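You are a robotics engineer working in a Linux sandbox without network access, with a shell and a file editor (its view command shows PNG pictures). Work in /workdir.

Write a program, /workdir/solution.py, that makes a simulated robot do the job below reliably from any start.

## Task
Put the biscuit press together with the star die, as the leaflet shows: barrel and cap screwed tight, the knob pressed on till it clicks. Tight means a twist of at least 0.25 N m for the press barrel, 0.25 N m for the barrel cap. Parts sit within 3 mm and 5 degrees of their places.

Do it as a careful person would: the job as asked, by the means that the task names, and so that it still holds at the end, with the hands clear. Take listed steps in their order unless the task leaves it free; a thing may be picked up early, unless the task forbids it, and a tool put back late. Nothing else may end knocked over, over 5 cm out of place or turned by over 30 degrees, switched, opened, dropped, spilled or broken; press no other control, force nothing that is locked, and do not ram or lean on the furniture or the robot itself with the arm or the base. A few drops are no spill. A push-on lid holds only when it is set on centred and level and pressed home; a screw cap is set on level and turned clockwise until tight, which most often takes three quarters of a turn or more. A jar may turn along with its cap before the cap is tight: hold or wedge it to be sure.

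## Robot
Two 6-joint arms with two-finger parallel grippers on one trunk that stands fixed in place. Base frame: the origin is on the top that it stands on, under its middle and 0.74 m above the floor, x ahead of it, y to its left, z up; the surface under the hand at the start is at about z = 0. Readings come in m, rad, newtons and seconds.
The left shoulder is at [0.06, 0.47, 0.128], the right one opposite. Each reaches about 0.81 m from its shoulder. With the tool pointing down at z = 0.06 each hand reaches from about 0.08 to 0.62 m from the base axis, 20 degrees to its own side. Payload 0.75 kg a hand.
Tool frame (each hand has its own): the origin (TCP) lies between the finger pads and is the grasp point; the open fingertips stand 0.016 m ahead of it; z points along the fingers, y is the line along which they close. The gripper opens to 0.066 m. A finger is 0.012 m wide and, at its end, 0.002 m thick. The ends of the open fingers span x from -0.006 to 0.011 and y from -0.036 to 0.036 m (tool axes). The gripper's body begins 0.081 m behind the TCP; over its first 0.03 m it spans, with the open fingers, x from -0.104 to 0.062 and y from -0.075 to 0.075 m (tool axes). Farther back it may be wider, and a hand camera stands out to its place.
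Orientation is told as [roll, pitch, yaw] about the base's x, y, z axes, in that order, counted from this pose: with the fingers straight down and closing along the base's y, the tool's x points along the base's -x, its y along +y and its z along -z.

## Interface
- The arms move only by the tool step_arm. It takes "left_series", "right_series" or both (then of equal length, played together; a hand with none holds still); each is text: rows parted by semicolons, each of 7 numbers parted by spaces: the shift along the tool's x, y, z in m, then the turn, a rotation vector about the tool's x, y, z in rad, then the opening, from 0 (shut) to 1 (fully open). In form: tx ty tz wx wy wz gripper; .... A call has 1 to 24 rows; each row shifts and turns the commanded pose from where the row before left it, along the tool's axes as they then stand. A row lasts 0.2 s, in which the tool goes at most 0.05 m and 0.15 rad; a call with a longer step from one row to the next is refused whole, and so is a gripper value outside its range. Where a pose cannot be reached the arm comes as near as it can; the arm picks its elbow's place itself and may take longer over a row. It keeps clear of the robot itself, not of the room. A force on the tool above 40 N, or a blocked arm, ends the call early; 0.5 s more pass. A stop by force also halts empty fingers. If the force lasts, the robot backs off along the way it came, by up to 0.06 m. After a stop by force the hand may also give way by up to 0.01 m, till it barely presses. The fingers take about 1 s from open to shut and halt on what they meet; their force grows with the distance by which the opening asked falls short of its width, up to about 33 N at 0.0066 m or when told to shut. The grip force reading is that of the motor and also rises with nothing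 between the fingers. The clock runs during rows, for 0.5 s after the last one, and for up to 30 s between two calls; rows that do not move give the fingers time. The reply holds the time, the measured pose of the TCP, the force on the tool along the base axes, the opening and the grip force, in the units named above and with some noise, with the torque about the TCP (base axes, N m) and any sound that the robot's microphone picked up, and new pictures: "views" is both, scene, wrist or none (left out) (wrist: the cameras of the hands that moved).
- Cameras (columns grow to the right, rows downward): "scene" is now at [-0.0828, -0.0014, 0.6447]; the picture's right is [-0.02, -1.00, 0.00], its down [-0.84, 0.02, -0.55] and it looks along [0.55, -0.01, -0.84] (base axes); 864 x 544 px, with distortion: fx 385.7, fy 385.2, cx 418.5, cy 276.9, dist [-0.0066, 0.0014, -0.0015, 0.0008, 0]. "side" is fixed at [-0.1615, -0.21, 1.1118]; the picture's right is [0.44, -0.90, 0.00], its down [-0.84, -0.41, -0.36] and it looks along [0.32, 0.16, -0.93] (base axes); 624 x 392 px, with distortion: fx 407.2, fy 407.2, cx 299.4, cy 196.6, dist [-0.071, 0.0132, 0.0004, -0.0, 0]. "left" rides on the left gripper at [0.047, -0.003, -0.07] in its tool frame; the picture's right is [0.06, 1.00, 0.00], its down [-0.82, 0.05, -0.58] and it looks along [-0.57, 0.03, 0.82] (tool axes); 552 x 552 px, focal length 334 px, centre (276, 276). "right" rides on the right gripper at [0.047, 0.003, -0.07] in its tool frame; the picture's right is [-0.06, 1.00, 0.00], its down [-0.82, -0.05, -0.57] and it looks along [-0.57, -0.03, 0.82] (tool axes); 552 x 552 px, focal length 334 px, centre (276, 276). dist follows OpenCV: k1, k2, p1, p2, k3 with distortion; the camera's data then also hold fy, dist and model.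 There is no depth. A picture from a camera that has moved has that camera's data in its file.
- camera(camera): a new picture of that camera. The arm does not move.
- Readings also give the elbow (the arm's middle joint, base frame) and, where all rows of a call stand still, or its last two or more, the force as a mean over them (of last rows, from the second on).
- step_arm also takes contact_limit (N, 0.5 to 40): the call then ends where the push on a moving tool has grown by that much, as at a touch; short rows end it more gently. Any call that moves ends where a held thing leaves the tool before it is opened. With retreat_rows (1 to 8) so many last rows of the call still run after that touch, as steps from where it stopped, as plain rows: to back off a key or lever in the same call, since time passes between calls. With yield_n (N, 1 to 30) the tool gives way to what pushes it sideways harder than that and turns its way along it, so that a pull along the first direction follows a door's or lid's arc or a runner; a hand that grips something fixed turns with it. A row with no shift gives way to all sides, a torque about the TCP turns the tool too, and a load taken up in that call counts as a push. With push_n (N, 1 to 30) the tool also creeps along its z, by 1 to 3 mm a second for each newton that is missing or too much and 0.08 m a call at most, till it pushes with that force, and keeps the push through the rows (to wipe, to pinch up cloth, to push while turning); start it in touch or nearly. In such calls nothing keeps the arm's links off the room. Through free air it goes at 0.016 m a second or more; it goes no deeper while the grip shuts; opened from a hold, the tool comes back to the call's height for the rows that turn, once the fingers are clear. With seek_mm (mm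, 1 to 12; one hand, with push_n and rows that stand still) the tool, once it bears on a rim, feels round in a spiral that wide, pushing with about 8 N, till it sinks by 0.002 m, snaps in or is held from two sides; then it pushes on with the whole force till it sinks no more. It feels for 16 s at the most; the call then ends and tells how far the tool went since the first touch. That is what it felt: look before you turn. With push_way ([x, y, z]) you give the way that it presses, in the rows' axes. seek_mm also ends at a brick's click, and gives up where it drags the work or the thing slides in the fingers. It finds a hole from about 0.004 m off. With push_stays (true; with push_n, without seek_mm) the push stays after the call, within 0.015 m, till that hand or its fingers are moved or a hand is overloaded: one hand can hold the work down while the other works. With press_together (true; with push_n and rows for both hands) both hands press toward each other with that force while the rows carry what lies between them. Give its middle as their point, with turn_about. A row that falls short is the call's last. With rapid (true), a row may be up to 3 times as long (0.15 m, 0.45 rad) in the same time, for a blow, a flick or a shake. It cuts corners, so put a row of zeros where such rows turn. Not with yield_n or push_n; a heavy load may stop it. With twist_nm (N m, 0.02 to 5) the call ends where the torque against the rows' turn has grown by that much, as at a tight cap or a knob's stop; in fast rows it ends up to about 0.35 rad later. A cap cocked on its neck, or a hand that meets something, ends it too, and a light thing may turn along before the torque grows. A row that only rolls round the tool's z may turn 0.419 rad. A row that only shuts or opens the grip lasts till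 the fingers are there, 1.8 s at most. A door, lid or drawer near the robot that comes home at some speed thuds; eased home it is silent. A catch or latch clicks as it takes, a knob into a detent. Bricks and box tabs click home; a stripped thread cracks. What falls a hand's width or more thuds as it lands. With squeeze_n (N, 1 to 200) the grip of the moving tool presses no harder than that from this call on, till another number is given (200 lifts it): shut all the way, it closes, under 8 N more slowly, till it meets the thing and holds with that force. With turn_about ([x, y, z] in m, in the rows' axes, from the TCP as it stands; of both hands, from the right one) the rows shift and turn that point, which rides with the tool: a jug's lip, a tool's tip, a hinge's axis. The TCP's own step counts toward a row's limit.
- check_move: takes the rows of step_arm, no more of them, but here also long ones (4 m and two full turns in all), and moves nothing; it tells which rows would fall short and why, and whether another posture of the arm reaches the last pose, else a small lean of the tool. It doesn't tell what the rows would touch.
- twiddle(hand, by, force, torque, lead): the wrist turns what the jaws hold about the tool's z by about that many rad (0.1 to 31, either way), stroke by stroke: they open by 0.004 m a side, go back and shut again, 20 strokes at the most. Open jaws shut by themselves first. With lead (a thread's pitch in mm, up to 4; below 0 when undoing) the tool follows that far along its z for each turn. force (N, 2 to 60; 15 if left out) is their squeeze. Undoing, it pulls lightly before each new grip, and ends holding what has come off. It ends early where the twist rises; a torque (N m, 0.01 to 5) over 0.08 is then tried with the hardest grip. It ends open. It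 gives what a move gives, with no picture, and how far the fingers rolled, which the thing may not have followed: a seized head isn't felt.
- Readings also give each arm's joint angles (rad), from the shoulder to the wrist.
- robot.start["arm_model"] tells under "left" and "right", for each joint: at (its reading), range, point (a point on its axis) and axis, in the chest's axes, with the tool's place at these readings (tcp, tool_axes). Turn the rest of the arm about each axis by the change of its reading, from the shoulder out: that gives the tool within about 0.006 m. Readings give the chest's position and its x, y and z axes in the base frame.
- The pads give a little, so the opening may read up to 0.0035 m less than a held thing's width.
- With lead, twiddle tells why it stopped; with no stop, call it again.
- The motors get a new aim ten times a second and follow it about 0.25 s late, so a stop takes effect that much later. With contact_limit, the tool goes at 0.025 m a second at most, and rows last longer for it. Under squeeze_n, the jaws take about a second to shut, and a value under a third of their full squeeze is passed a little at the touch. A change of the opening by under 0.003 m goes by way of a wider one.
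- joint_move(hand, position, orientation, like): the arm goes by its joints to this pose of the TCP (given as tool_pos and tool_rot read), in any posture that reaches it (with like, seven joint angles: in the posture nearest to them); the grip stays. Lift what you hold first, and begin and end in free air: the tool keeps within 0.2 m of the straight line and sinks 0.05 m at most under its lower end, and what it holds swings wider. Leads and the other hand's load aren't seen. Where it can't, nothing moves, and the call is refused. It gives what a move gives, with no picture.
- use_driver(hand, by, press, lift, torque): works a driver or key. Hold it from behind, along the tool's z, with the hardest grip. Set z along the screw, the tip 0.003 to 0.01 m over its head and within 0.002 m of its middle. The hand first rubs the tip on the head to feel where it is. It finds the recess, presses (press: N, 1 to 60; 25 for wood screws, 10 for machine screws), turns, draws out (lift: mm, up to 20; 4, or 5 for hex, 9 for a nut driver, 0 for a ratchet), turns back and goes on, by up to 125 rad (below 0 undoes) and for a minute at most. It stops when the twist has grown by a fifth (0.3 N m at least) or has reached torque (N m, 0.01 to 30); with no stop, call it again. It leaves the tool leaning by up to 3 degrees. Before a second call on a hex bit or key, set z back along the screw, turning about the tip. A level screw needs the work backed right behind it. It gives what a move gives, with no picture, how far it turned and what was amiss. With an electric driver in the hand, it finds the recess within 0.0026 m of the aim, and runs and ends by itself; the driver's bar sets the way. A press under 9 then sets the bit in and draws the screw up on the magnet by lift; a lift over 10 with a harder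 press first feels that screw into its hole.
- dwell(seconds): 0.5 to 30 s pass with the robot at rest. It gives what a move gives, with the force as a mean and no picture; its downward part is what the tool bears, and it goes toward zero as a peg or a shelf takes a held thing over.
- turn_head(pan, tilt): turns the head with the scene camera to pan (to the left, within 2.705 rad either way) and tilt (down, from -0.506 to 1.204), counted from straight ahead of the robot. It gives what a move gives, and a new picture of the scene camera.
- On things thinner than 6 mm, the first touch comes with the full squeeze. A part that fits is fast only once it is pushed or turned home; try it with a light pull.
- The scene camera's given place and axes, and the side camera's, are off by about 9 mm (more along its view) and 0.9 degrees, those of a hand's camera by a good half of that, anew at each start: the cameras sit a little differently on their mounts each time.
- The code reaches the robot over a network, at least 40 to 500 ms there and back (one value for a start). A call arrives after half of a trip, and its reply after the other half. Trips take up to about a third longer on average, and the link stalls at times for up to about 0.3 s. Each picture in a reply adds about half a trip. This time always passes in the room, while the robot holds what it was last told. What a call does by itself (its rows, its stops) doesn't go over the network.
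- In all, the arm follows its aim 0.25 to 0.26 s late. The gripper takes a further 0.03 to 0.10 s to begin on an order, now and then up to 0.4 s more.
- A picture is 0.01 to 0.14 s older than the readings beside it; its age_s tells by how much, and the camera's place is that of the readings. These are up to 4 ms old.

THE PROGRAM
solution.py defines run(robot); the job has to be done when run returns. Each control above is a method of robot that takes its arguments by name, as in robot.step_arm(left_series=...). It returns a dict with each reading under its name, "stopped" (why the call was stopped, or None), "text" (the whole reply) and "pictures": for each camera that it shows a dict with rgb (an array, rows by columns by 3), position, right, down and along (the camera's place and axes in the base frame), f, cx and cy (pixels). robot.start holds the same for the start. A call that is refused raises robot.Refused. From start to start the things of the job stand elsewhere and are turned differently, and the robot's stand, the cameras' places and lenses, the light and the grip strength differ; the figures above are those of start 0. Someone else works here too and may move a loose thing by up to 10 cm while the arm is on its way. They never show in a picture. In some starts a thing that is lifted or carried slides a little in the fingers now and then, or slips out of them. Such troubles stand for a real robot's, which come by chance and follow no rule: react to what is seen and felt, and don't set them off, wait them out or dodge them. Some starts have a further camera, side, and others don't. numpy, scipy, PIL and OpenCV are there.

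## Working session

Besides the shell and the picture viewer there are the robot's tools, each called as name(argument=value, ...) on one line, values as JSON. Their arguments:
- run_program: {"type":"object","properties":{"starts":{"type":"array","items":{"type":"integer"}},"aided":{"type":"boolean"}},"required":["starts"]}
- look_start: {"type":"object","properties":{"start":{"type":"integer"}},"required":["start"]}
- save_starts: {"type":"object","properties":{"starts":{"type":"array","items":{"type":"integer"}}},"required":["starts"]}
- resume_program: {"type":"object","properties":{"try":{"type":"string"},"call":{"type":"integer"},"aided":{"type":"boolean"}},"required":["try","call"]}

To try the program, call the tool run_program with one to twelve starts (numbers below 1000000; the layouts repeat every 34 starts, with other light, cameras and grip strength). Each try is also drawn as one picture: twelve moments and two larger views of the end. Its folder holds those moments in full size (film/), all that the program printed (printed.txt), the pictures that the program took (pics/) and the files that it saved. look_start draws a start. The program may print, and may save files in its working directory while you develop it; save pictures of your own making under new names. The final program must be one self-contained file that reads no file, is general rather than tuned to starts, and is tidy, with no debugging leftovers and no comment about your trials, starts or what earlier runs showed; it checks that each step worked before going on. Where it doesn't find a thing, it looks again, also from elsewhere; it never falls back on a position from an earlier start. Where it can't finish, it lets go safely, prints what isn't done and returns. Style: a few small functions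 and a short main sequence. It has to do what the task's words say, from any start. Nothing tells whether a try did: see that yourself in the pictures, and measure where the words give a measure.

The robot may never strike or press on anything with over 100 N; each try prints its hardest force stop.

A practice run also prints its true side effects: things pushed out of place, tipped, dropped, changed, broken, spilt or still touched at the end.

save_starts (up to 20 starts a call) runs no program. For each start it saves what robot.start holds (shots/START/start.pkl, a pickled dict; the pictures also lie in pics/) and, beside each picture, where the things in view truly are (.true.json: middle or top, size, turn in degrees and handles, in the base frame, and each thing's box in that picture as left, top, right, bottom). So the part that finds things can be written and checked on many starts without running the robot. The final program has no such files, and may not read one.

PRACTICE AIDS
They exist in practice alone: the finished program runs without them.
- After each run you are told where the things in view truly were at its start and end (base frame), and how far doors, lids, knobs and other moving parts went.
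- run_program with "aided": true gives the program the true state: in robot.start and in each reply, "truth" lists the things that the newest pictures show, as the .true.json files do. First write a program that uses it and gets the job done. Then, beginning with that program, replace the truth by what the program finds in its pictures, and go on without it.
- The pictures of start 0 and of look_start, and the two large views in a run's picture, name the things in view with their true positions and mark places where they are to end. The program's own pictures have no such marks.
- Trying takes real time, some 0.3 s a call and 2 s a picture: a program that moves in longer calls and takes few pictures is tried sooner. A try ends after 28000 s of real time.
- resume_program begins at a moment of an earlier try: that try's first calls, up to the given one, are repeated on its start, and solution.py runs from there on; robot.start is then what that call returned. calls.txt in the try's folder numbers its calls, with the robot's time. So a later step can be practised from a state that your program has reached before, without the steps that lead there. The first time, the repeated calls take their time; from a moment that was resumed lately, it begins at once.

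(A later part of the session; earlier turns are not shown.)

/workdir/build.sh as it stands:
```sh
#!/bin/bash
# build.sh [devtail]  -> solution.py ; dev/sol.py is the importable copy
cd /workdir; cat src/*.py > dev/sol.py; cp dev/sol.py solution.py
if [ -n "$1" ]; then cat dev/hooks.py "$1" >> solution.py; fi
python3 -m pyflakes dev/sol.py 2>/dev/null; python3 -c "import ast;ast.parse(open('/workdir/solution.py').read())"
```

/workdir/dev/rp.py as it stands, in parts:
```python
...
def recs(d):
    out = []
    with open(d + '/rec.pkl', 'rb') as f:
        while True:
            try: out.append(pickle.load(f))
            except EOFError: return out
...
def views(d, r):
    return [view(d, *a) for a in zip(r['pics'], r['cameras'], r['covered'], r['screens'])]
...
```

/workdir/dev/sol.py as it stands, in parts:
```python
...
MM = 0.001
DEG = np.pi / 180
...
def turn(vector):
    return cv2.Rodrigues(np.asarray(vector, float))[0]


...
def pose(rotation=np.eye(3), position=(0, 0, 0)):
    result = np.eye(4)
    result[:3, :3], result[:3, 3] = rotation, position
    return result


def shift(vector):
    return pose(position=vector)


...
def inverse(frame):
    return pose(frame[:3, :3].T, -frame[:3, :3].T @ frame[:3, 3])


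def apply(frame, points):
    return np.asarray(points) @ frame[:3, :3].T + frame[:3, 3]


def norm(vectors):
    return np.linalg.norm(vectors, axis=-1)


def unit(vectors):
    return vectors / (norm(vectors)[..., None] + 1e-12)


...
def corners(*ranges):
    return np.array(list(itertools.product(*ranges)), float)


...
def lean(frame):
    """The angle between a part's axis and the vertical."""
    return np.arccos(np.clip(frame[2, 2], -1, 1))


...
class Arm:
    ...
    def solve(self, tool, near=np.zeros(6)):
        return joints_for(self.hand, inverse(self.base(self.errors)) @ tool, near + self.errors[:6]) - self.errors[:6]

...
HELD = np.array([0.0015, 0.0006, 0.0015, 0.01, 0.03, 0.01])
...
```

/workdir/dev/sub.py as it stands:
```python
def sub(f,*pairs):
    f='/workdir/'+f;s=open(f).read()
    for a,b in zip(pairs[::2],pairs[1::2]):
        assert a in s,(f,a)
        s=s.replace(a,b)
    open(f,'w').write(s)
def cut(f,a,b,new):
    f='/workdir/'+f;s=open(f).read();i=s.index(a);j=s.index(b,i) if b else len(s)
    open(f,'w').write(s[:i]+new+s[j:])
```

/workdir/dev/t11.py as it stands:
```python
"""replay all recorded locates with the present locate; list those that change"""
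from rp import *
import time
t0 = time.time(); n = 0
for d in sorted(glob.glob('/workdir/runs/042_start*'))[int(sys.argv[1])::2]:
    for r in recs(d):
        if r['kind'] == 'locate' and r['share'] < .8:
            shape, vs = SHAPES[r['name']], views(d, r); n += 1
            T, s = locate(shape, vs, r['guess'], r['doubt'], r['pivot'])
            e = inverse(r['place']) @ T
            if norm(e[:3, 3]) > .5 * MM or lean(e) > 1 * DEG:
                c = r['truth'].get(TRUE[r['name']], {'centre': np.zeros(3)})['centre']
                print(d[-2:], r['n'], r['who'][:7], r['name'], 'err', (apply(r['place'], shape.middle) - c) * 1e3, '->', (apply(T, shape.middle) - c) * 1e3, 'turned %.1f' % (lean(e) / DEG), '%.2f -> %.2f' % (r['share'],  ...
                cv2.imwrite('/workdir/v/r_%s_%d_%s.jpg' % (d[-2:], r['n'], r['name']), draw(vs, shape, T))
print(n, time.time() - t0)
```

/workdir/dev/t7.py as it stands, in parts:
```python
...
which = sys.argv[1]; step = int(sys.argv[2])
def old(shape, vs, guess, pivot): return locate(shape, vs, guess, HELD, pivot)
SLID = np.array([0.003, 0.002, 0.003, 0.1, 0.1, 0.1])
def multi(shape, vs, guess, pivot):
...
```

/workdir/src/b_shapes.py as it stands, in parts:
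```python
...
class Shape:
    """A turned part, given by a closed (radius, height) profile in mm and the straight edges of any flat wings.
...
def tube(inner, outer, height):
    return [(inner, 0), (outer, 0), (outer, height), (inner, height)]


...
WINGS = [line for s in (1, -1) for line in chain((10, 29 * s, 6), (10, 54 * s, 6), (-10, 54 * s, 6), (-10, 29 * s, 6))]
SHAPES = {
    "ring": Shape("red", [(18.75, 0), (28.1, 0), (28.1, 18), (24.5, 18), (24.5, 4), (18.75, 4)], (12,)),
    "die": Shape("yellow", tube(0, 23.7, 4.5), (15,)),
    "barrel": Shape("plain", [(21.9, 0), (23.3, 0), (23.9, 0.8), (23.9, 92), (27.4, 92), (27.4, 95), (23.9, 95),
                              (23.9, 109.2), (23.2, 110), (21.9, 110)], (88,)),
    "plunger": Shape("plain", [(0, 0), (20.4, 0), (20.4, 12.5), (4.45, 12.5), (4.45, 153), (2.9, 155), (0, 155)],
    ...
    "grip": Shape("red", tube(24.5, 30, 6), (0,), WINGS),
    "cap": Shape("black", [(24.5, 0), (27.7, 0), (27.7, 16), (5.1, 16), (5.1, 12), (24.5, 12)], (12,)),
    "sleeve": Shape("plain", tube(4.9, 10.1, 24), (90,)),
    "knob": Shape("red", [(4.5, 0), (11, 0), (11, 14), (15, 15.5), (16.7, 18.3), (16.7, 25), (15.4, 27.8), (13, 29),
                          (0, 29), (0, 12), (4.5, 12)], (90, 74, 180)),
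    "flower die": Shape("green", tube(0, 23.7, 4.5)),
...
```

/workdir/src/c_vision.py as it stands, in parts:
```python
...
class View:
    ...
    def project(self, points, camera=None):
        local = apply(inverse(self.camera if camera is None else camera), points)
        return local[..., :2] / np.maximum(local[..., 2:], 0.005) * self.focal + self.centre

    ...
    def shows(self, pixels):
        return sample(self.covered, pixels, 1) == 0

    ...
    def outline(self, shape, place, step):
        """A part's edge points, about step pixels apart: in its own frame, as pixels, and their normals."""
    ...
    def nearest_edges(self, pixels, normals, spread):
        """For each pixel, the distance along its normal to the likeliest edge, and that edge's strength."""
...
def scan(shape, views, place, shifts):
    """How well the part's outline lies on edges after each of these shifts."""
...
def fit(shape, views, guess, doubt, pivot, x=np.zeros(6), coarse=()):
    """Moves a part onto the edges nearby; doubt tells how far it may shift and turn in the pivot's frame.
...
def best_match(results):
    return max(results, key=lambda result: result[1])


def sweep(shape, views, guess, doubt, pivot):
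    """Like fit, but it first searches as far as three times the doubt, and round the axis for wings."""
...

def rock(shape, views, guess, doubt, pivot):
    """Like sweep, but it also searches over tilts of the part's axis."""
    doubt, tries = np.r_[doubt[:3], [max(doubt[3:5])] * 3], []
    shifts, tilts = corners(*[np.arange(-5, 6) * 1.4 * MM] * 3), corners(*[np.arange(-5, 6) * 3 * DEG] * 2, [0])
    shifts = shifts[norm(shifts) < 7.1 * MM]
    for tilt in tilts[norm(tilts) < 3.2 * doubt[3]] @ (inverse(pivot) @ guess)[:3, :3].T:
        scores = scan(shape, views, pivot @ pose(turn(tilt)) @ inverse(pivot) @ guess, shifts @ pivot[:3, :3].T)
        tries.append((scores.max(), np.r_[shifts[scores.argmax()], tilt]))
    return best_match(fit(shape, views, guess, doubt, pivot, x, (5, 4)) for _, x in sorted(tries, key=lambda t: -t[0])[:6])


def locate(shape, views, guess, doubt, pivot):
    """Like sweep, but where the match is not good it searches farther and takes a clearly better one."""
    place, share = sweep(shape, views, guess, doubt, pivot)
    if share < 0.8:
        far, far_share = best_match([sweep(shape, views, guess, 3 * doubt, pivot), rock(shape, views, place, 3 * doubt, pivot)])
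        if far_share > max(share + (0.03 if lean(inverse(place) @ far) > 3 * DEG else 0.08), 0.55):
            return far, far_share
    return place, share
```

View /workdir/v/a.png

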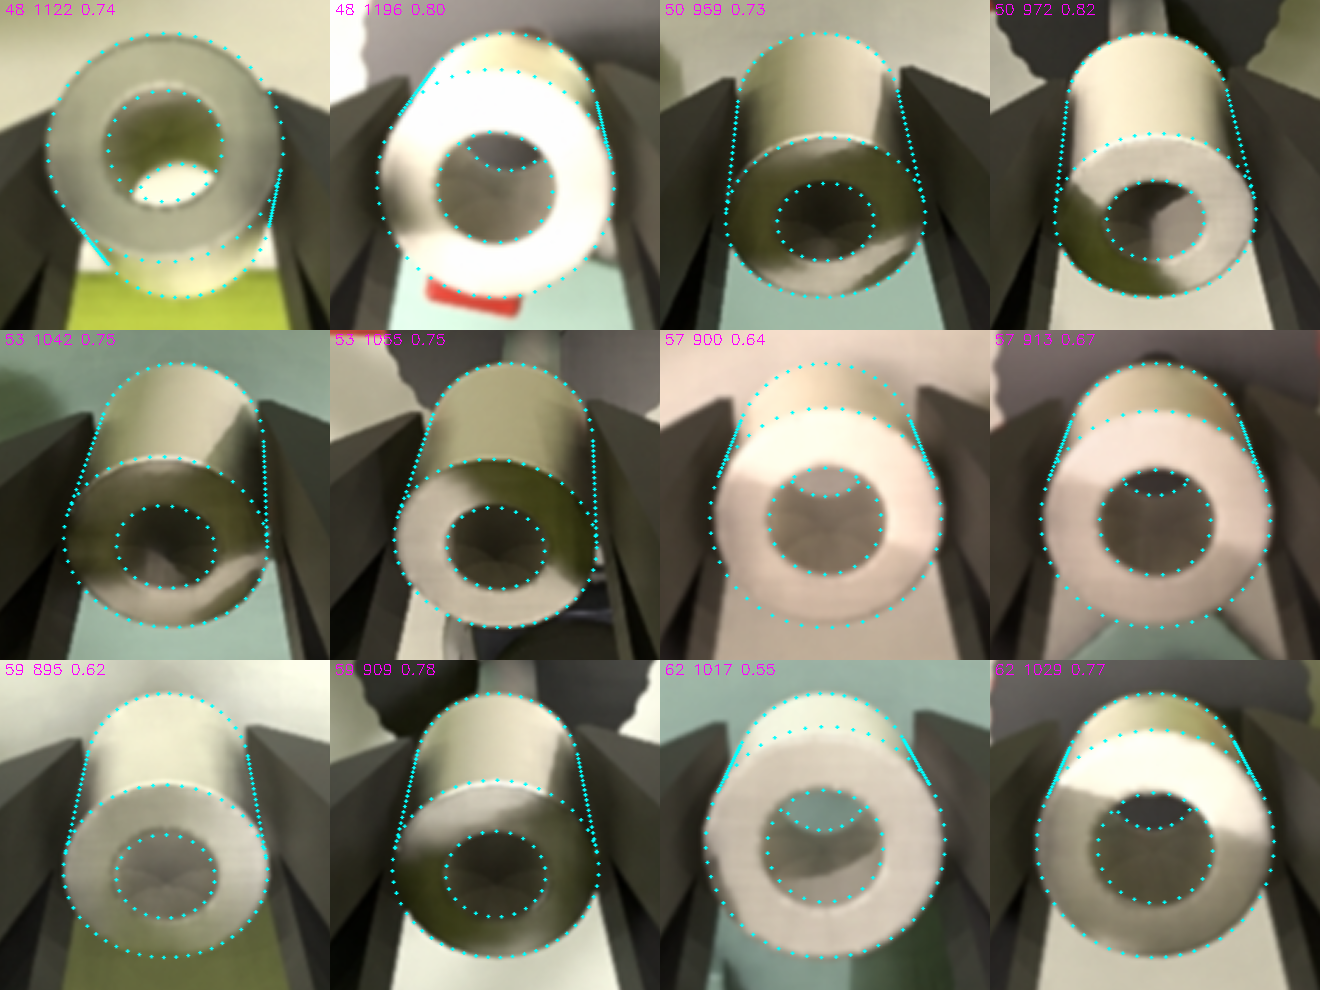

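View /workdir/v/b.png

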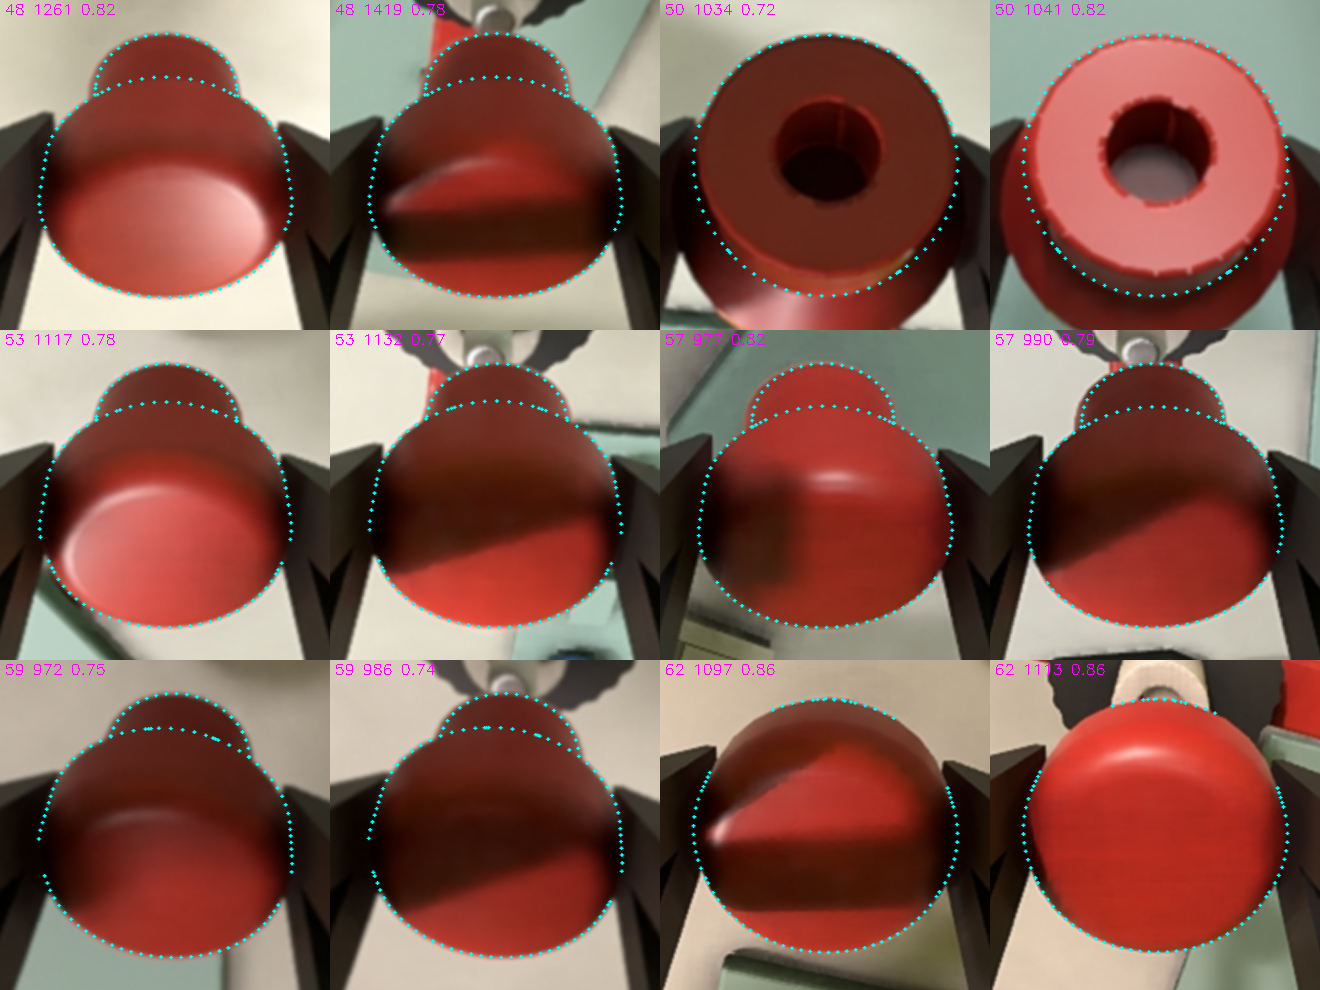

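```bash
cd /workdir/dev && cat > ref.py <<'E'
from rp import *
np.set_printoptions(precision=2)
def gather(name):
    obs = []
    for d in sorted(glob.glob('/workdir/runs/042_start*')):
        for r in recs(d):
            if r['kind'] == 'locate' and r['name'] == name and r['share'] > .55 and not (name == 'knob' and d.endswith('50')) and not (name == 'barrel' and d.endswith('48') and r['n'] < 360):
                obs.append((views(d, r), r))
    return obs
def refine(shape, obs):
    acc = {}; shares = {}
    for vs, r in obs:
        T, sh = fit(shape, vs, r['place'], r['doubt'], r['pivot']); shares.setdefault(r['who'], []).append(sh)
        for v in vs:
            P, px, n = v.outline(shape, T, 3); ok = v.shows(px); P, px, n = P[ok], px[ok], n[ok]
            if not len(P): continue
            m, s = v.nearest_edges(px, n, 1.5); r_ = norm(P[:, :2]); rad = unit(P * [1, 1, 0])
            jr = ((v.project(apply(T, P + rad * 1e-4)) - px) * n).sum(1) * 10; jz = ((v.project(apply(T, P + Z * 1e-4)) - px) * n).sum(1) * 10
            d = norm(np.c_[r_, P[:, 2]][:, None] - shape.corners); k = np.where(d.min(1) < 1e-6, d.argmin(1), -1 - np.round(r_ * 1e3).astype(int))
            for i in range(len(P)):
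                if s[i] > 5: acc.setdefault(k[i], []).append((jr[i], jz[i], m[i]))
    for k in sorted(acc):
        a = np.array(acc[k])
        if len(a) < 40: continue
        w = np.ones(len(a))
        for _ in range(8):
            x = np.linalg.solve(a[:, :2].T @ (a[:, :2] * w[:, None]) + 20 * np.eye(2), a[:, :2].T @ (a[:, 2] * w)); w = 1 / (1 + ((a[:, 2] - a[:, :2] @ x) / .6) ** 2)
        print('   ', (shape.corners[k] * 1e3 if k >= 0 else 'side r=%d' % (-1 - k)), len(a), x, 'w %.2f' % w.mean())
    print({k: 'mean %.3f min %.2f' % (np.mean(v), min(v)) for k, v in shares.items()})
if __name__ == '__main__':
    name = sys.argv[1]; obs = gather(name)[::int(sys.argv[2])]; print(name, len(obs))
    refine(SHAPES[name], obs)
    for p in sys.argv[3:]: print(p); refine(Shape('plain', eval(p), lines=WINGS if name == 'grip' else ()), obs)
E
export OMP_NUM_THREADS=1 OPENBLAS_NUM_THREADS=1
(python3 ref.py sleeve 1 "[(4.9,0),(9.5,0),(10,.5),(10,23.5),(9.5,24),(4.9,24)]" "[(4.8,0),(9.7,0),(10,.3),(10,23.7),(9.7,24),(4.8,24)]" > m1.txt & python3 ref.py knob 1 > m2.txt; wait); cat m1.txt m2.txt
```

```text
sleeve 51
    side r=10 1559 [-0.06  0.  ] w 0.75
    [4.9 0. ] 433 [ 0.18 -0.18] w 0.67
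    [10.1  0. ] 1534 [-0.01  0.01] w 0.72
    [10.1 24. ] 2854 [-0.06 -0.01] w 0.68
    [ 4.9 24. ] 1765 [0.2 0. ] w 0.59
{'sight': 'mean 0.850 min 0.68', 'measure_load': 'mean 0.728 min 0.55'}
[(4.9,0),(9.5,0),(10,.5),(10,23.5),(9.5,24),(4.9,24)]
    side r=10 674 [-0.01  0.  ] w 0.80
    [4.9 0. ] 378 [ 0.12 -0.07] w 0.68
    [9.5 0. ] 123 [0.05 0.02] w 0.82
    [10.   0.5] 1004 [0.05 0.02] w 0.78
    [10.  23.5] 1143 [-0.02  0.1 ] w 0.77
    [ 4.9 24. ] 1701 [ 0.14 -0.16] w 0.63
{'sight': 'mean 0.839 min 0.57', 'measure_load': 'mean 0.760 min 0.60'}
[(4.8,0),(9.7,0),(10,.3),(10,23.7),(9.7,24),(4.8,24)]
    side r=10 722 [-0.01  0.  ] w 0.80
    [4.8 0. ] 371 [ 0.23 -0.11] w 0.62
    [9.7 0. ] 142 [-0.02  0.03] w 0.83
    [10.   0.3] 1005 [0.05 0.06] w 0.77
    [10.  23.7] 1309 [-0.01  0.03] w 0.76
    [ 9.7 24. ] 53 [0.01 0.  ] w 0.46
    [ 4.8 24. ] 1660 [ 0.24 -0.12] w 0.56
{'sight': 'mean 0.830 min 0.63', 'measure_load': 'mean 0.696 min 0.55'}
knob 40
    side r=17 182 [ 0.01 -0.  ] w 0.70
    side r=16 178 [0.13 0.02] w 0.77
    side r=15 46 [ 0.07 -0.04] w 0.69
    side r=11 87 [0.4 0. ] w 0.51
    [11.  0.] 1038 [0.45 0.78] w 0.70
    [15.  15.5] 277 [0.06 0.3 ] w 0.62
    [16.7 18.3] 990 [-0.03 -0.19] w 0.62
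    [16.7 25. ] 500 [0.02 0.33] w 0.65
    [15.4 27.8] 1596 [ 0.02 -0.02] w 0.87
{'sight': 'mean 0.844 min 0.77', 'measure_load': 'mean 0.800 min 0.74'}
```

```bash
cd /workdir/dev; export OMP_NUM_THREADS=1 OPENBLAS_NUM_THREADS=1
(python3 ref.py sleeve 1 "[(5.05,0),(9.5,0),(10,.7),(10,23.3),(9.5,24),(5.05,24)]" "[(5.05,0),(9.5,0),(10,.5),(10,23.5),(9.5,24),(5.05,24)]" "[(5.1,0),(10.05,0),(10.05,24),(5.1,24)]" | tail -n +8 > m1.txt & python3 ref.py knob 1 "[(4.5,0),(10.7,0),(11.45,1),(11.45,14),(15,15.8),(16.7,18.2),(16.7,25.3),(15.4,27.8),(13,29),(0,29),(0,12),(4.5,12)]" "[(4.5,0),(10.7,0),(11.45,1),(11.45,14),(15,15.6),(16.3,17),(16.85,19),(16.85,24),(16.4,26.3),(15.4,27.8),(13,29),(0,29),(0,12),(4.5,12)]" | tail -n +12 > m2.txt; wait); cat m1.txt m2.txt; (python3 ref.py barrel 2 > m1.txt & (python3 ref.py plunger 2; python3 ref.py die 2;  python3 ref.py cap 2) > m2.txt; wait); cat m1.txt m2.txt
```

```text
[(5.05,0),(9.5,0),(10,.7),(10,23.3),(9.5,24),(5.05,24)]
    side r=10 687 [-0.01  0.13] w 0.79
    [5.05 0.  ] 369 [ 0.06 -0.16] w 0.73
    [9.5 0. ] 214 [0.05 0.01] w 0.69
    [10.   0.7] 997 [ 0.02 -0.05] w 0.78
    [10.  23.3] 999 [-0.01  0.06] w 0.73
    [ 9.5 24. ] 2348 [ 0.34 -0.19] w 0.56
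    [ 5.05 24.  ] 1727 [ 0.02 -0.07] w 0.69
{'sight': 'mean 0.739 min 0.61', 'measure_load': 'mean 0.769 min 0.63'}
[(5.05,0),(9.5,0),(10,.5),(10,23.5),(9.5,24),(5.05,24)]
    side r=10 655 [-0.01  0.  ] w 0.80
    [5.05 0.  ] 370 [ 0.06 -0.11] w 0.72
    [9.5 0. ] 126 [0.05 0.02] w 0.83
    [10.   0.5] 1002 [ 0.03 -0.02] w 0.79
    [10.  23.5] 1174 [-0.01  0.15] w 0.75
    [ 5.05 24.  ] 1720 [ 0.04 -0.08] w 0.72
{'sight': 'mean 0.858 min 0.63', 'measure_load': 'mean 0.814 min 0.74'}
[(5.1,0),(10.05,0),(10.05,24),(5.1,24)]
    side r=10 721 [-0.02  0.  ] w 0.78
    [5.1 0. ] 351 [ 0.08 -0.19] w 0.70
    [10.05  0.  ] 1256 [0. 0.] w 0.77
    [10.05 24.  ] 2538 [-0.03 -0.  ] w 0.72
    [ 5.1 24. ] 1698 [ 0.04 -0.01] w 0.70
{'sight': 'mean 0.852 min 0.62', 'measure_load': 'mean 0.811 min 0.69'}
[(4.5,0),(10.7,0),(11.45,1),(11.45,14),(15,15.8),(16.7,18.2),(16.7,25.3),(15.4,27.8),(13,29),(0,29),(0,12),(4.5,12)]
    side r=17 107 [ 0.03 -0.  ] w 0.74
    side r=16 73 [0.06 0.05] w 0.81
    side r=11 68 [0.12 0.  ] w 0.66
    [11.45  1.  ] 975 [0.13 0.22] w 0.79
    [15.  15.8] 128 [-0.04  0.06] w 0.86
    [16.7 18.2] 1005 [-0.04 -0.1 ] w 0.71
    [16.7 25.3] 227 [0.01 0.02] w 0.74
    [15.4 27.8] 1261 [-0.05  0.06] w 0.89
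{'sight': 'mean 0.858 min 0.68', 'measure_load': 'mean 0.848 min 0.80'}
[(4.5,0),(10.7,0),(11.45,1),(11.45,14),(15,15.6),(16.3,17),(16.85,19),(16.85,24),(16.4,26.3),(15.4,27.8),(13,29),(0,29),(0,12),(4.5,12)]
    side r=17 158 [ 0.   -0.07] w 0.68
    side r=16 55 [-0.01  0.02] w 0.90
    side r=11 60 [ 0.1 -0. ] w 0.68
    [11.45  1.  ] 980 [0.12 0.15] w 0.79
    [16.3 17. ] 935 [0.14 0.32] w 0.73
    [16.85 19.  ] 193 [-0.02 -0.11] w 0.72
    [16.85 24.  ] 89 [0.01 0.  ] w 0.73
    [16.4 26.3] 336 [ 0.03 -0.1 ] w 0.77
    [15.4 27.8] 1086 [-0.14  0.13] w 0.87
{'sight': 'mean 0.872 min 0.74', 'measure_load': 'mean 0.841 min 0.74'}
barrel 66
    side r=27 272 [-0.01  0.  ] w 0.79
    side r=24 6163 [ 0.06 -0.12] w 0.73
    [21.9  0. ] 1624 [ 0.07 -0.08] w 0.78
    [23.3  0. ] 137 [-0.36 -0.06] w 0.80
    [23.9  0.8] 1928 [-0.07  0.1 ] w 0.65
    [27.4 92. ] 3003 [-0.21  0.22] w 0.47
    [27.4 95. ] 4326 [0.01 0.05] w 0.73
    [ 23.9 109.2] 4237 [ 0.01 -0.15] w 0.65
    [ 23.2 110. ] 862 [-0.09  0.07] w 0.80
    [ 21.9 110. ] 6946 [-0.01  0.05] w 0.73
{'sight': 'mean 0.867 min 0.73', 'measure_load': 'mean 0.843 min 0.67'}
plunger 41
    side r=20 510 [ 0.07 -0.  ] w 0.70
    side r=4 7432 [-0.   -0.05] w 0.84
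    [20.4  0. ] 1017 [0.02 0.03] w 0.69
    [20.4 12.5] 2750 [-0.03  0.13] w 0.70
    [  4.45 153.  ] 323 [ 0.02 -0.24] w 0.56
    [  2.9 155. ] 620 [ 0.19 -0.18] w 0.49
{'sight': 'mean 0.859 min 0.68', 'measure_load': 'mean 0.880 min 0.73'}
die 24
    side r=24 221 [ 0.06 -0.  ] w 0.79
    [23.7  0. ] 1464 [-0.06  0.21] w 0.59
    [23.7  4.5] 3694 [ 0.07 -0.13] w 0.70
{'sight': 'mean 0.856 min 0.83', 'measure_load': 'mean 0.790 min 0.71'}
cap 60
    side r=28 2145 [ 0.06 -0.  ] w 0.61
    [27.7  0. ] 3394 [-0.04  0.43] w 0.50
    [27.7 16. ] 12360 [-0.04  0.01] w 0.49
    [ 5.1 16. ] 1607 [0.1  0.09] w 0.59
    [ 5.1 12. ] 614 [0.31 0.29] w 0.54
{'sight': 'mean 0.791 min 0.67', 'measure_load': 'mean 0.660 min 0.60'}
```

```bash
cd /workdir && python3 - <<'E'
import sys; sys.path.insert(0, 'dev')
from sub import *
cut('src/c_vision.py', 'def rock(', None, '''def rock(shape, views, guess, doubt, pivot):
    """Like sweep, but it also searches over tilts of the part's axis."""
    doubt, tries = np.r_[doubt[:3], [max(doubt[3:5])] * 3], []
    shifts, tilts = corners(*[np.arange(-5, 6) * 1.4 * MM] * 3), corners(*[np.arange(-6, 7) * 3 * DEG] * 2, [0])
    shifts = shifts[norm(shifts) < 7.1 * MM]
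    for tilt in tilts[norm(tilts) < 3.6 * doubt[3]] @ (inverse(pivot) @ guess)[:3, :3].T:
        place = pivot @ pose(turn(tilt)) @ inverse(pivot) @ guess
        scores = scan(shape, views, place, shifts)
        tries.append((shift(shifts[scores.argmax()]) @ place, scores.max()))
    tries.sort(key=lambda item: -item[1])
    place = best_match(fit(shape, views, place, doubt, pivot, coarse=(5, 4)) for place, _ in tries[:6])[0]
    return sweep(shape, views, place, doubt / 3, pivot)


def locate(shape, views, guess, doubt, pivot):
    """Like sweep, but where the match is not good it searches farther and takes a clearly better one."""
    near = sweep(shape, views, guess, doubt, pivot)
    if near[1] > 0.78:
        return near
    far = best_match([sweep(shape, views, guess, 3 * doubt, pivot), rock(shape, views, near[0], 3 * doubt, pivot)])
    return far if far[1] > max(near[1] + 0.12, 0.6) else near
''')
sub('src/b_shapes.py', 'tube(4.9, 10.1, 24)', 'tube(5.1, 10.05, 24)',
'''[(4.5, 0), (11, 0), (11, 14), (15, 15.5), (16.7, 18.3), (16.7, 25), (15.4, 27.8), (13, 29),
                          (0, 29), (0, 12), (4.5, 12)]''', '''[(4.5, 0), (10.7, 0), (11.55, 1.1), (11.55, 14), (15, 15.8), (16.7, 18.1), (16.7, 25.3),
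                          (15.4, 27.8), (13, 29), (0, 29), (0, 12), (4.5, 12)]''',
'(5.1, 16), (5.1, 12), (24.5, 12)', '(5.25, 16), (5.25, 12.2), (24.5, 12.2)', '(27.4, 92), (27.4, 95)', '(27.3, 92.3), (27.4, 95)')
sub('dev/t7.py', 'locate(shape, vs, guess, HELD, pivot)\nrng', 'locate(shape, vs, guess, HELD, pivot)\nrng')
sub('dev/t11.py', "locate(shape, vs, r['guess'], r['doubt'], r['pivot'])", "locate(shape, vs, r['guess'], r['doubt'], r['pivot'] @ shift(Z * .008 * (r['who'] == 'measure_load')))", "> .5 * MM or lean(e) > 1 * DEG", "> 1.2 * MM or lean(e) > 2 * DEG")
E
./build.sh; cd dev; export OMP_NUM_THREADS=1 OPENBLAS_NUM_THREADS=1; (python3 t11.py 0 > m1.txt &  python3 t11.py 1 > m2.txt; wait); cat m1.txt m2.txt; python3 t7.py new 3
```

```text
47 235 sight die err [-0.7 -0.  -1.4] -> [-0.2  0.5 -2.4] turned 5.9 0.72 -> 0.92
50 1034 measure knob err [  2.  -18.2 -11.5] -> [ 2.5 -5.9 -1.3] turned 16.6 0.69 -> 0.72
50 1060 sight knob err [  0.5  -0.2 -11.1] -> [ -0.6  -0.4 -13. ] turned 6.3 0.63 -> 0.78
50 1070 sight knob err [-36.5 -44.8 -11. ] -> [-35.9 -43.8 -10.9] turned 0.0 0.11 -> 0.11
50 1134 sight knob err [ 6.7  1.7 -2. ] -> [ 2.   1.2 -1.6] turned 0.0 0.38 -> 0.36
50 1146 sight knob err [ 7.8  2.1 -2.1] -> [ 3.4  2.4 -2. ] turned 0.2 0.40 -> 0.36
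50 1158 sight knob err [ 7.6  2.1 -2.1] -> [ 3.5  2.3 -2. ] turned 0.2 0.35 -> 0.38
62 288 sight die err [-1.4 -2.6 -0.7] -> [-0.6 -1.4 -2.4] turned 5.8 0.76 -> 0.89
123 205.30043148994446
48 324 measure barrel err [ 0.1  3.4 -0.6] -> [-1.7 -0.1 -0. ] turned 4.7 0.61 -> 0.93
48 327 measure barrel err [ 0.1  3.5 -0.2] -> [-1.9 -0.4  0.4] turned 5.1 0.63 -> 0.92
48 334 measure barrel err [ 0.5  3.3 -0.5] -> [-1.5 -0.5  0.3] turned 5.1 0.74 -> 0.94
48 457 measure barrel err [-2.7  0.4  0.3] -> [-2.  -0.5  0.4] turned 1.3 0.74 -> 0.91
48 1275 measure knob err [-2.2  1.9  0.7] -> [-2.6  0.2  0.5] turned 14.0 0.42 -> 0.85
48 1284 measure knob err [-1.4  2.5  1.2] -> [-1.8  1.2  1.1] turned 14.0 0.43 -> 0.85
48 1287 measure knob err [-1.8  3.   0.3] -> [-2.   1.6  0. ] turned 13.8 0.45 -> 0.86
48 1293 measure knob err [-2.5  0.3  0.4] -> [-2.5  0.4  0.8] turned 12.8 0.40 -> 0.86
48 1301 measure knob err [-1.1 -1.1 -1. ] -> [-0.3 -0.7  0.6] turned 13.6 0.38 -> 0.87
48 1307 measure knob err [-1.3 -0.7 -0.9] -> [-0.4 -0.3  0.8] turned 13.8 0.40 -> 0.88
59 226 sight die err [ 6.2  1.8 -3.7] -> [ 5.5  0.6 -2.5] turned 4.8 0.65 -> 0.84
59 262 measure barrel err [ 5.3 -0.5  2.9] -> [ 5.5 -0.5  1.7] turned 1.5 0.68 -> 0.89
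66 1045 measure knob err [ 3.7 -0.8  1.3] -> [ 4.1 -1.4  1.4] turned 10.5 0.76 -> 0.87
143 186.8283634185791
47 732 cap [ 0.1  0.1 -0.2] [-1.9 -5.1  7.5] -> [ 0.5 -0.8 -1.3] 4.0 0.57 vs 0.68
48 256 die [ 0.9 -0.7  4.6] [  4.1 -14.3   0.3] -> [-0.1  0.4 -1.4] 5.0 0.80 vs 0.75
48 269 die [ 2.3 -1.4  4.2] [-4.6  6.5  0.3] -> [ 0.8  1.  -0.1] 6.0 0.71 vs 0.85
48 786 grip [-0.   0.1  0.3] [5.4 2.8 3.2] -> [-1.1  1.3 -0.2] 4.0 0.57 vs 0.63
50 259 die [3.3 1.9 2.2] [11.7  4.7  7.8] -> [-0.1  1.7 -1.7] 0.1 0.80 vs 0.78
53 205 die [-1.1 -4.2  0.7] [ 8.4 -7.3  6.3] -> [-0.1 -0.1 -0.9] 4.0 0.74 vs 0.80
57 451 plunger [ 0.2 -1.1 -1.3] [ 1.2 -1.3  2.5] -> [ 0.6 -0.1 -1.9] 3.0 0.81 vs 0.75
59 195 die [-2.3  0.5 -1.3] [ 5.6 -0.8 -8.2] -> [-0.3  0.6 -0.5] 5.2 0.71 vs 0.76
59 631 cap [-0.5 -0.7 -0.4] [ 4.9  1.5 -3.7] -> [-0.2 -0.7 -0.1] 4.0 0.62 vs 0.69
62 255 die [ 0.8 -2.4  4.1] [-1.2  3.6 -7.3] -> [ 0.2  0.2 -1.7] 5.3 0.75 vs 0.73
66 208 die [ 1.  -0.9 -0.1] [-0.9 -7.1 -7.7] -> [-0.1  0.3 -1.6] 5.6 0.77 vs 0.75
66 1045 knob [-0.5 -1.8  0.1] [-0.5  6.3 -2.3] -> [ 4.4 -0.  -0.2] 12.6 0.88 vs 0.76
{'ring': '3/3', 'die': '6/13', 'barrel': '15/15', 'plunger': '12/13', 'grip': '9/10', 'cap': '10/12', 'sleeve': '8/8', 'knob': '8/9'} 1.542267144444477
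```

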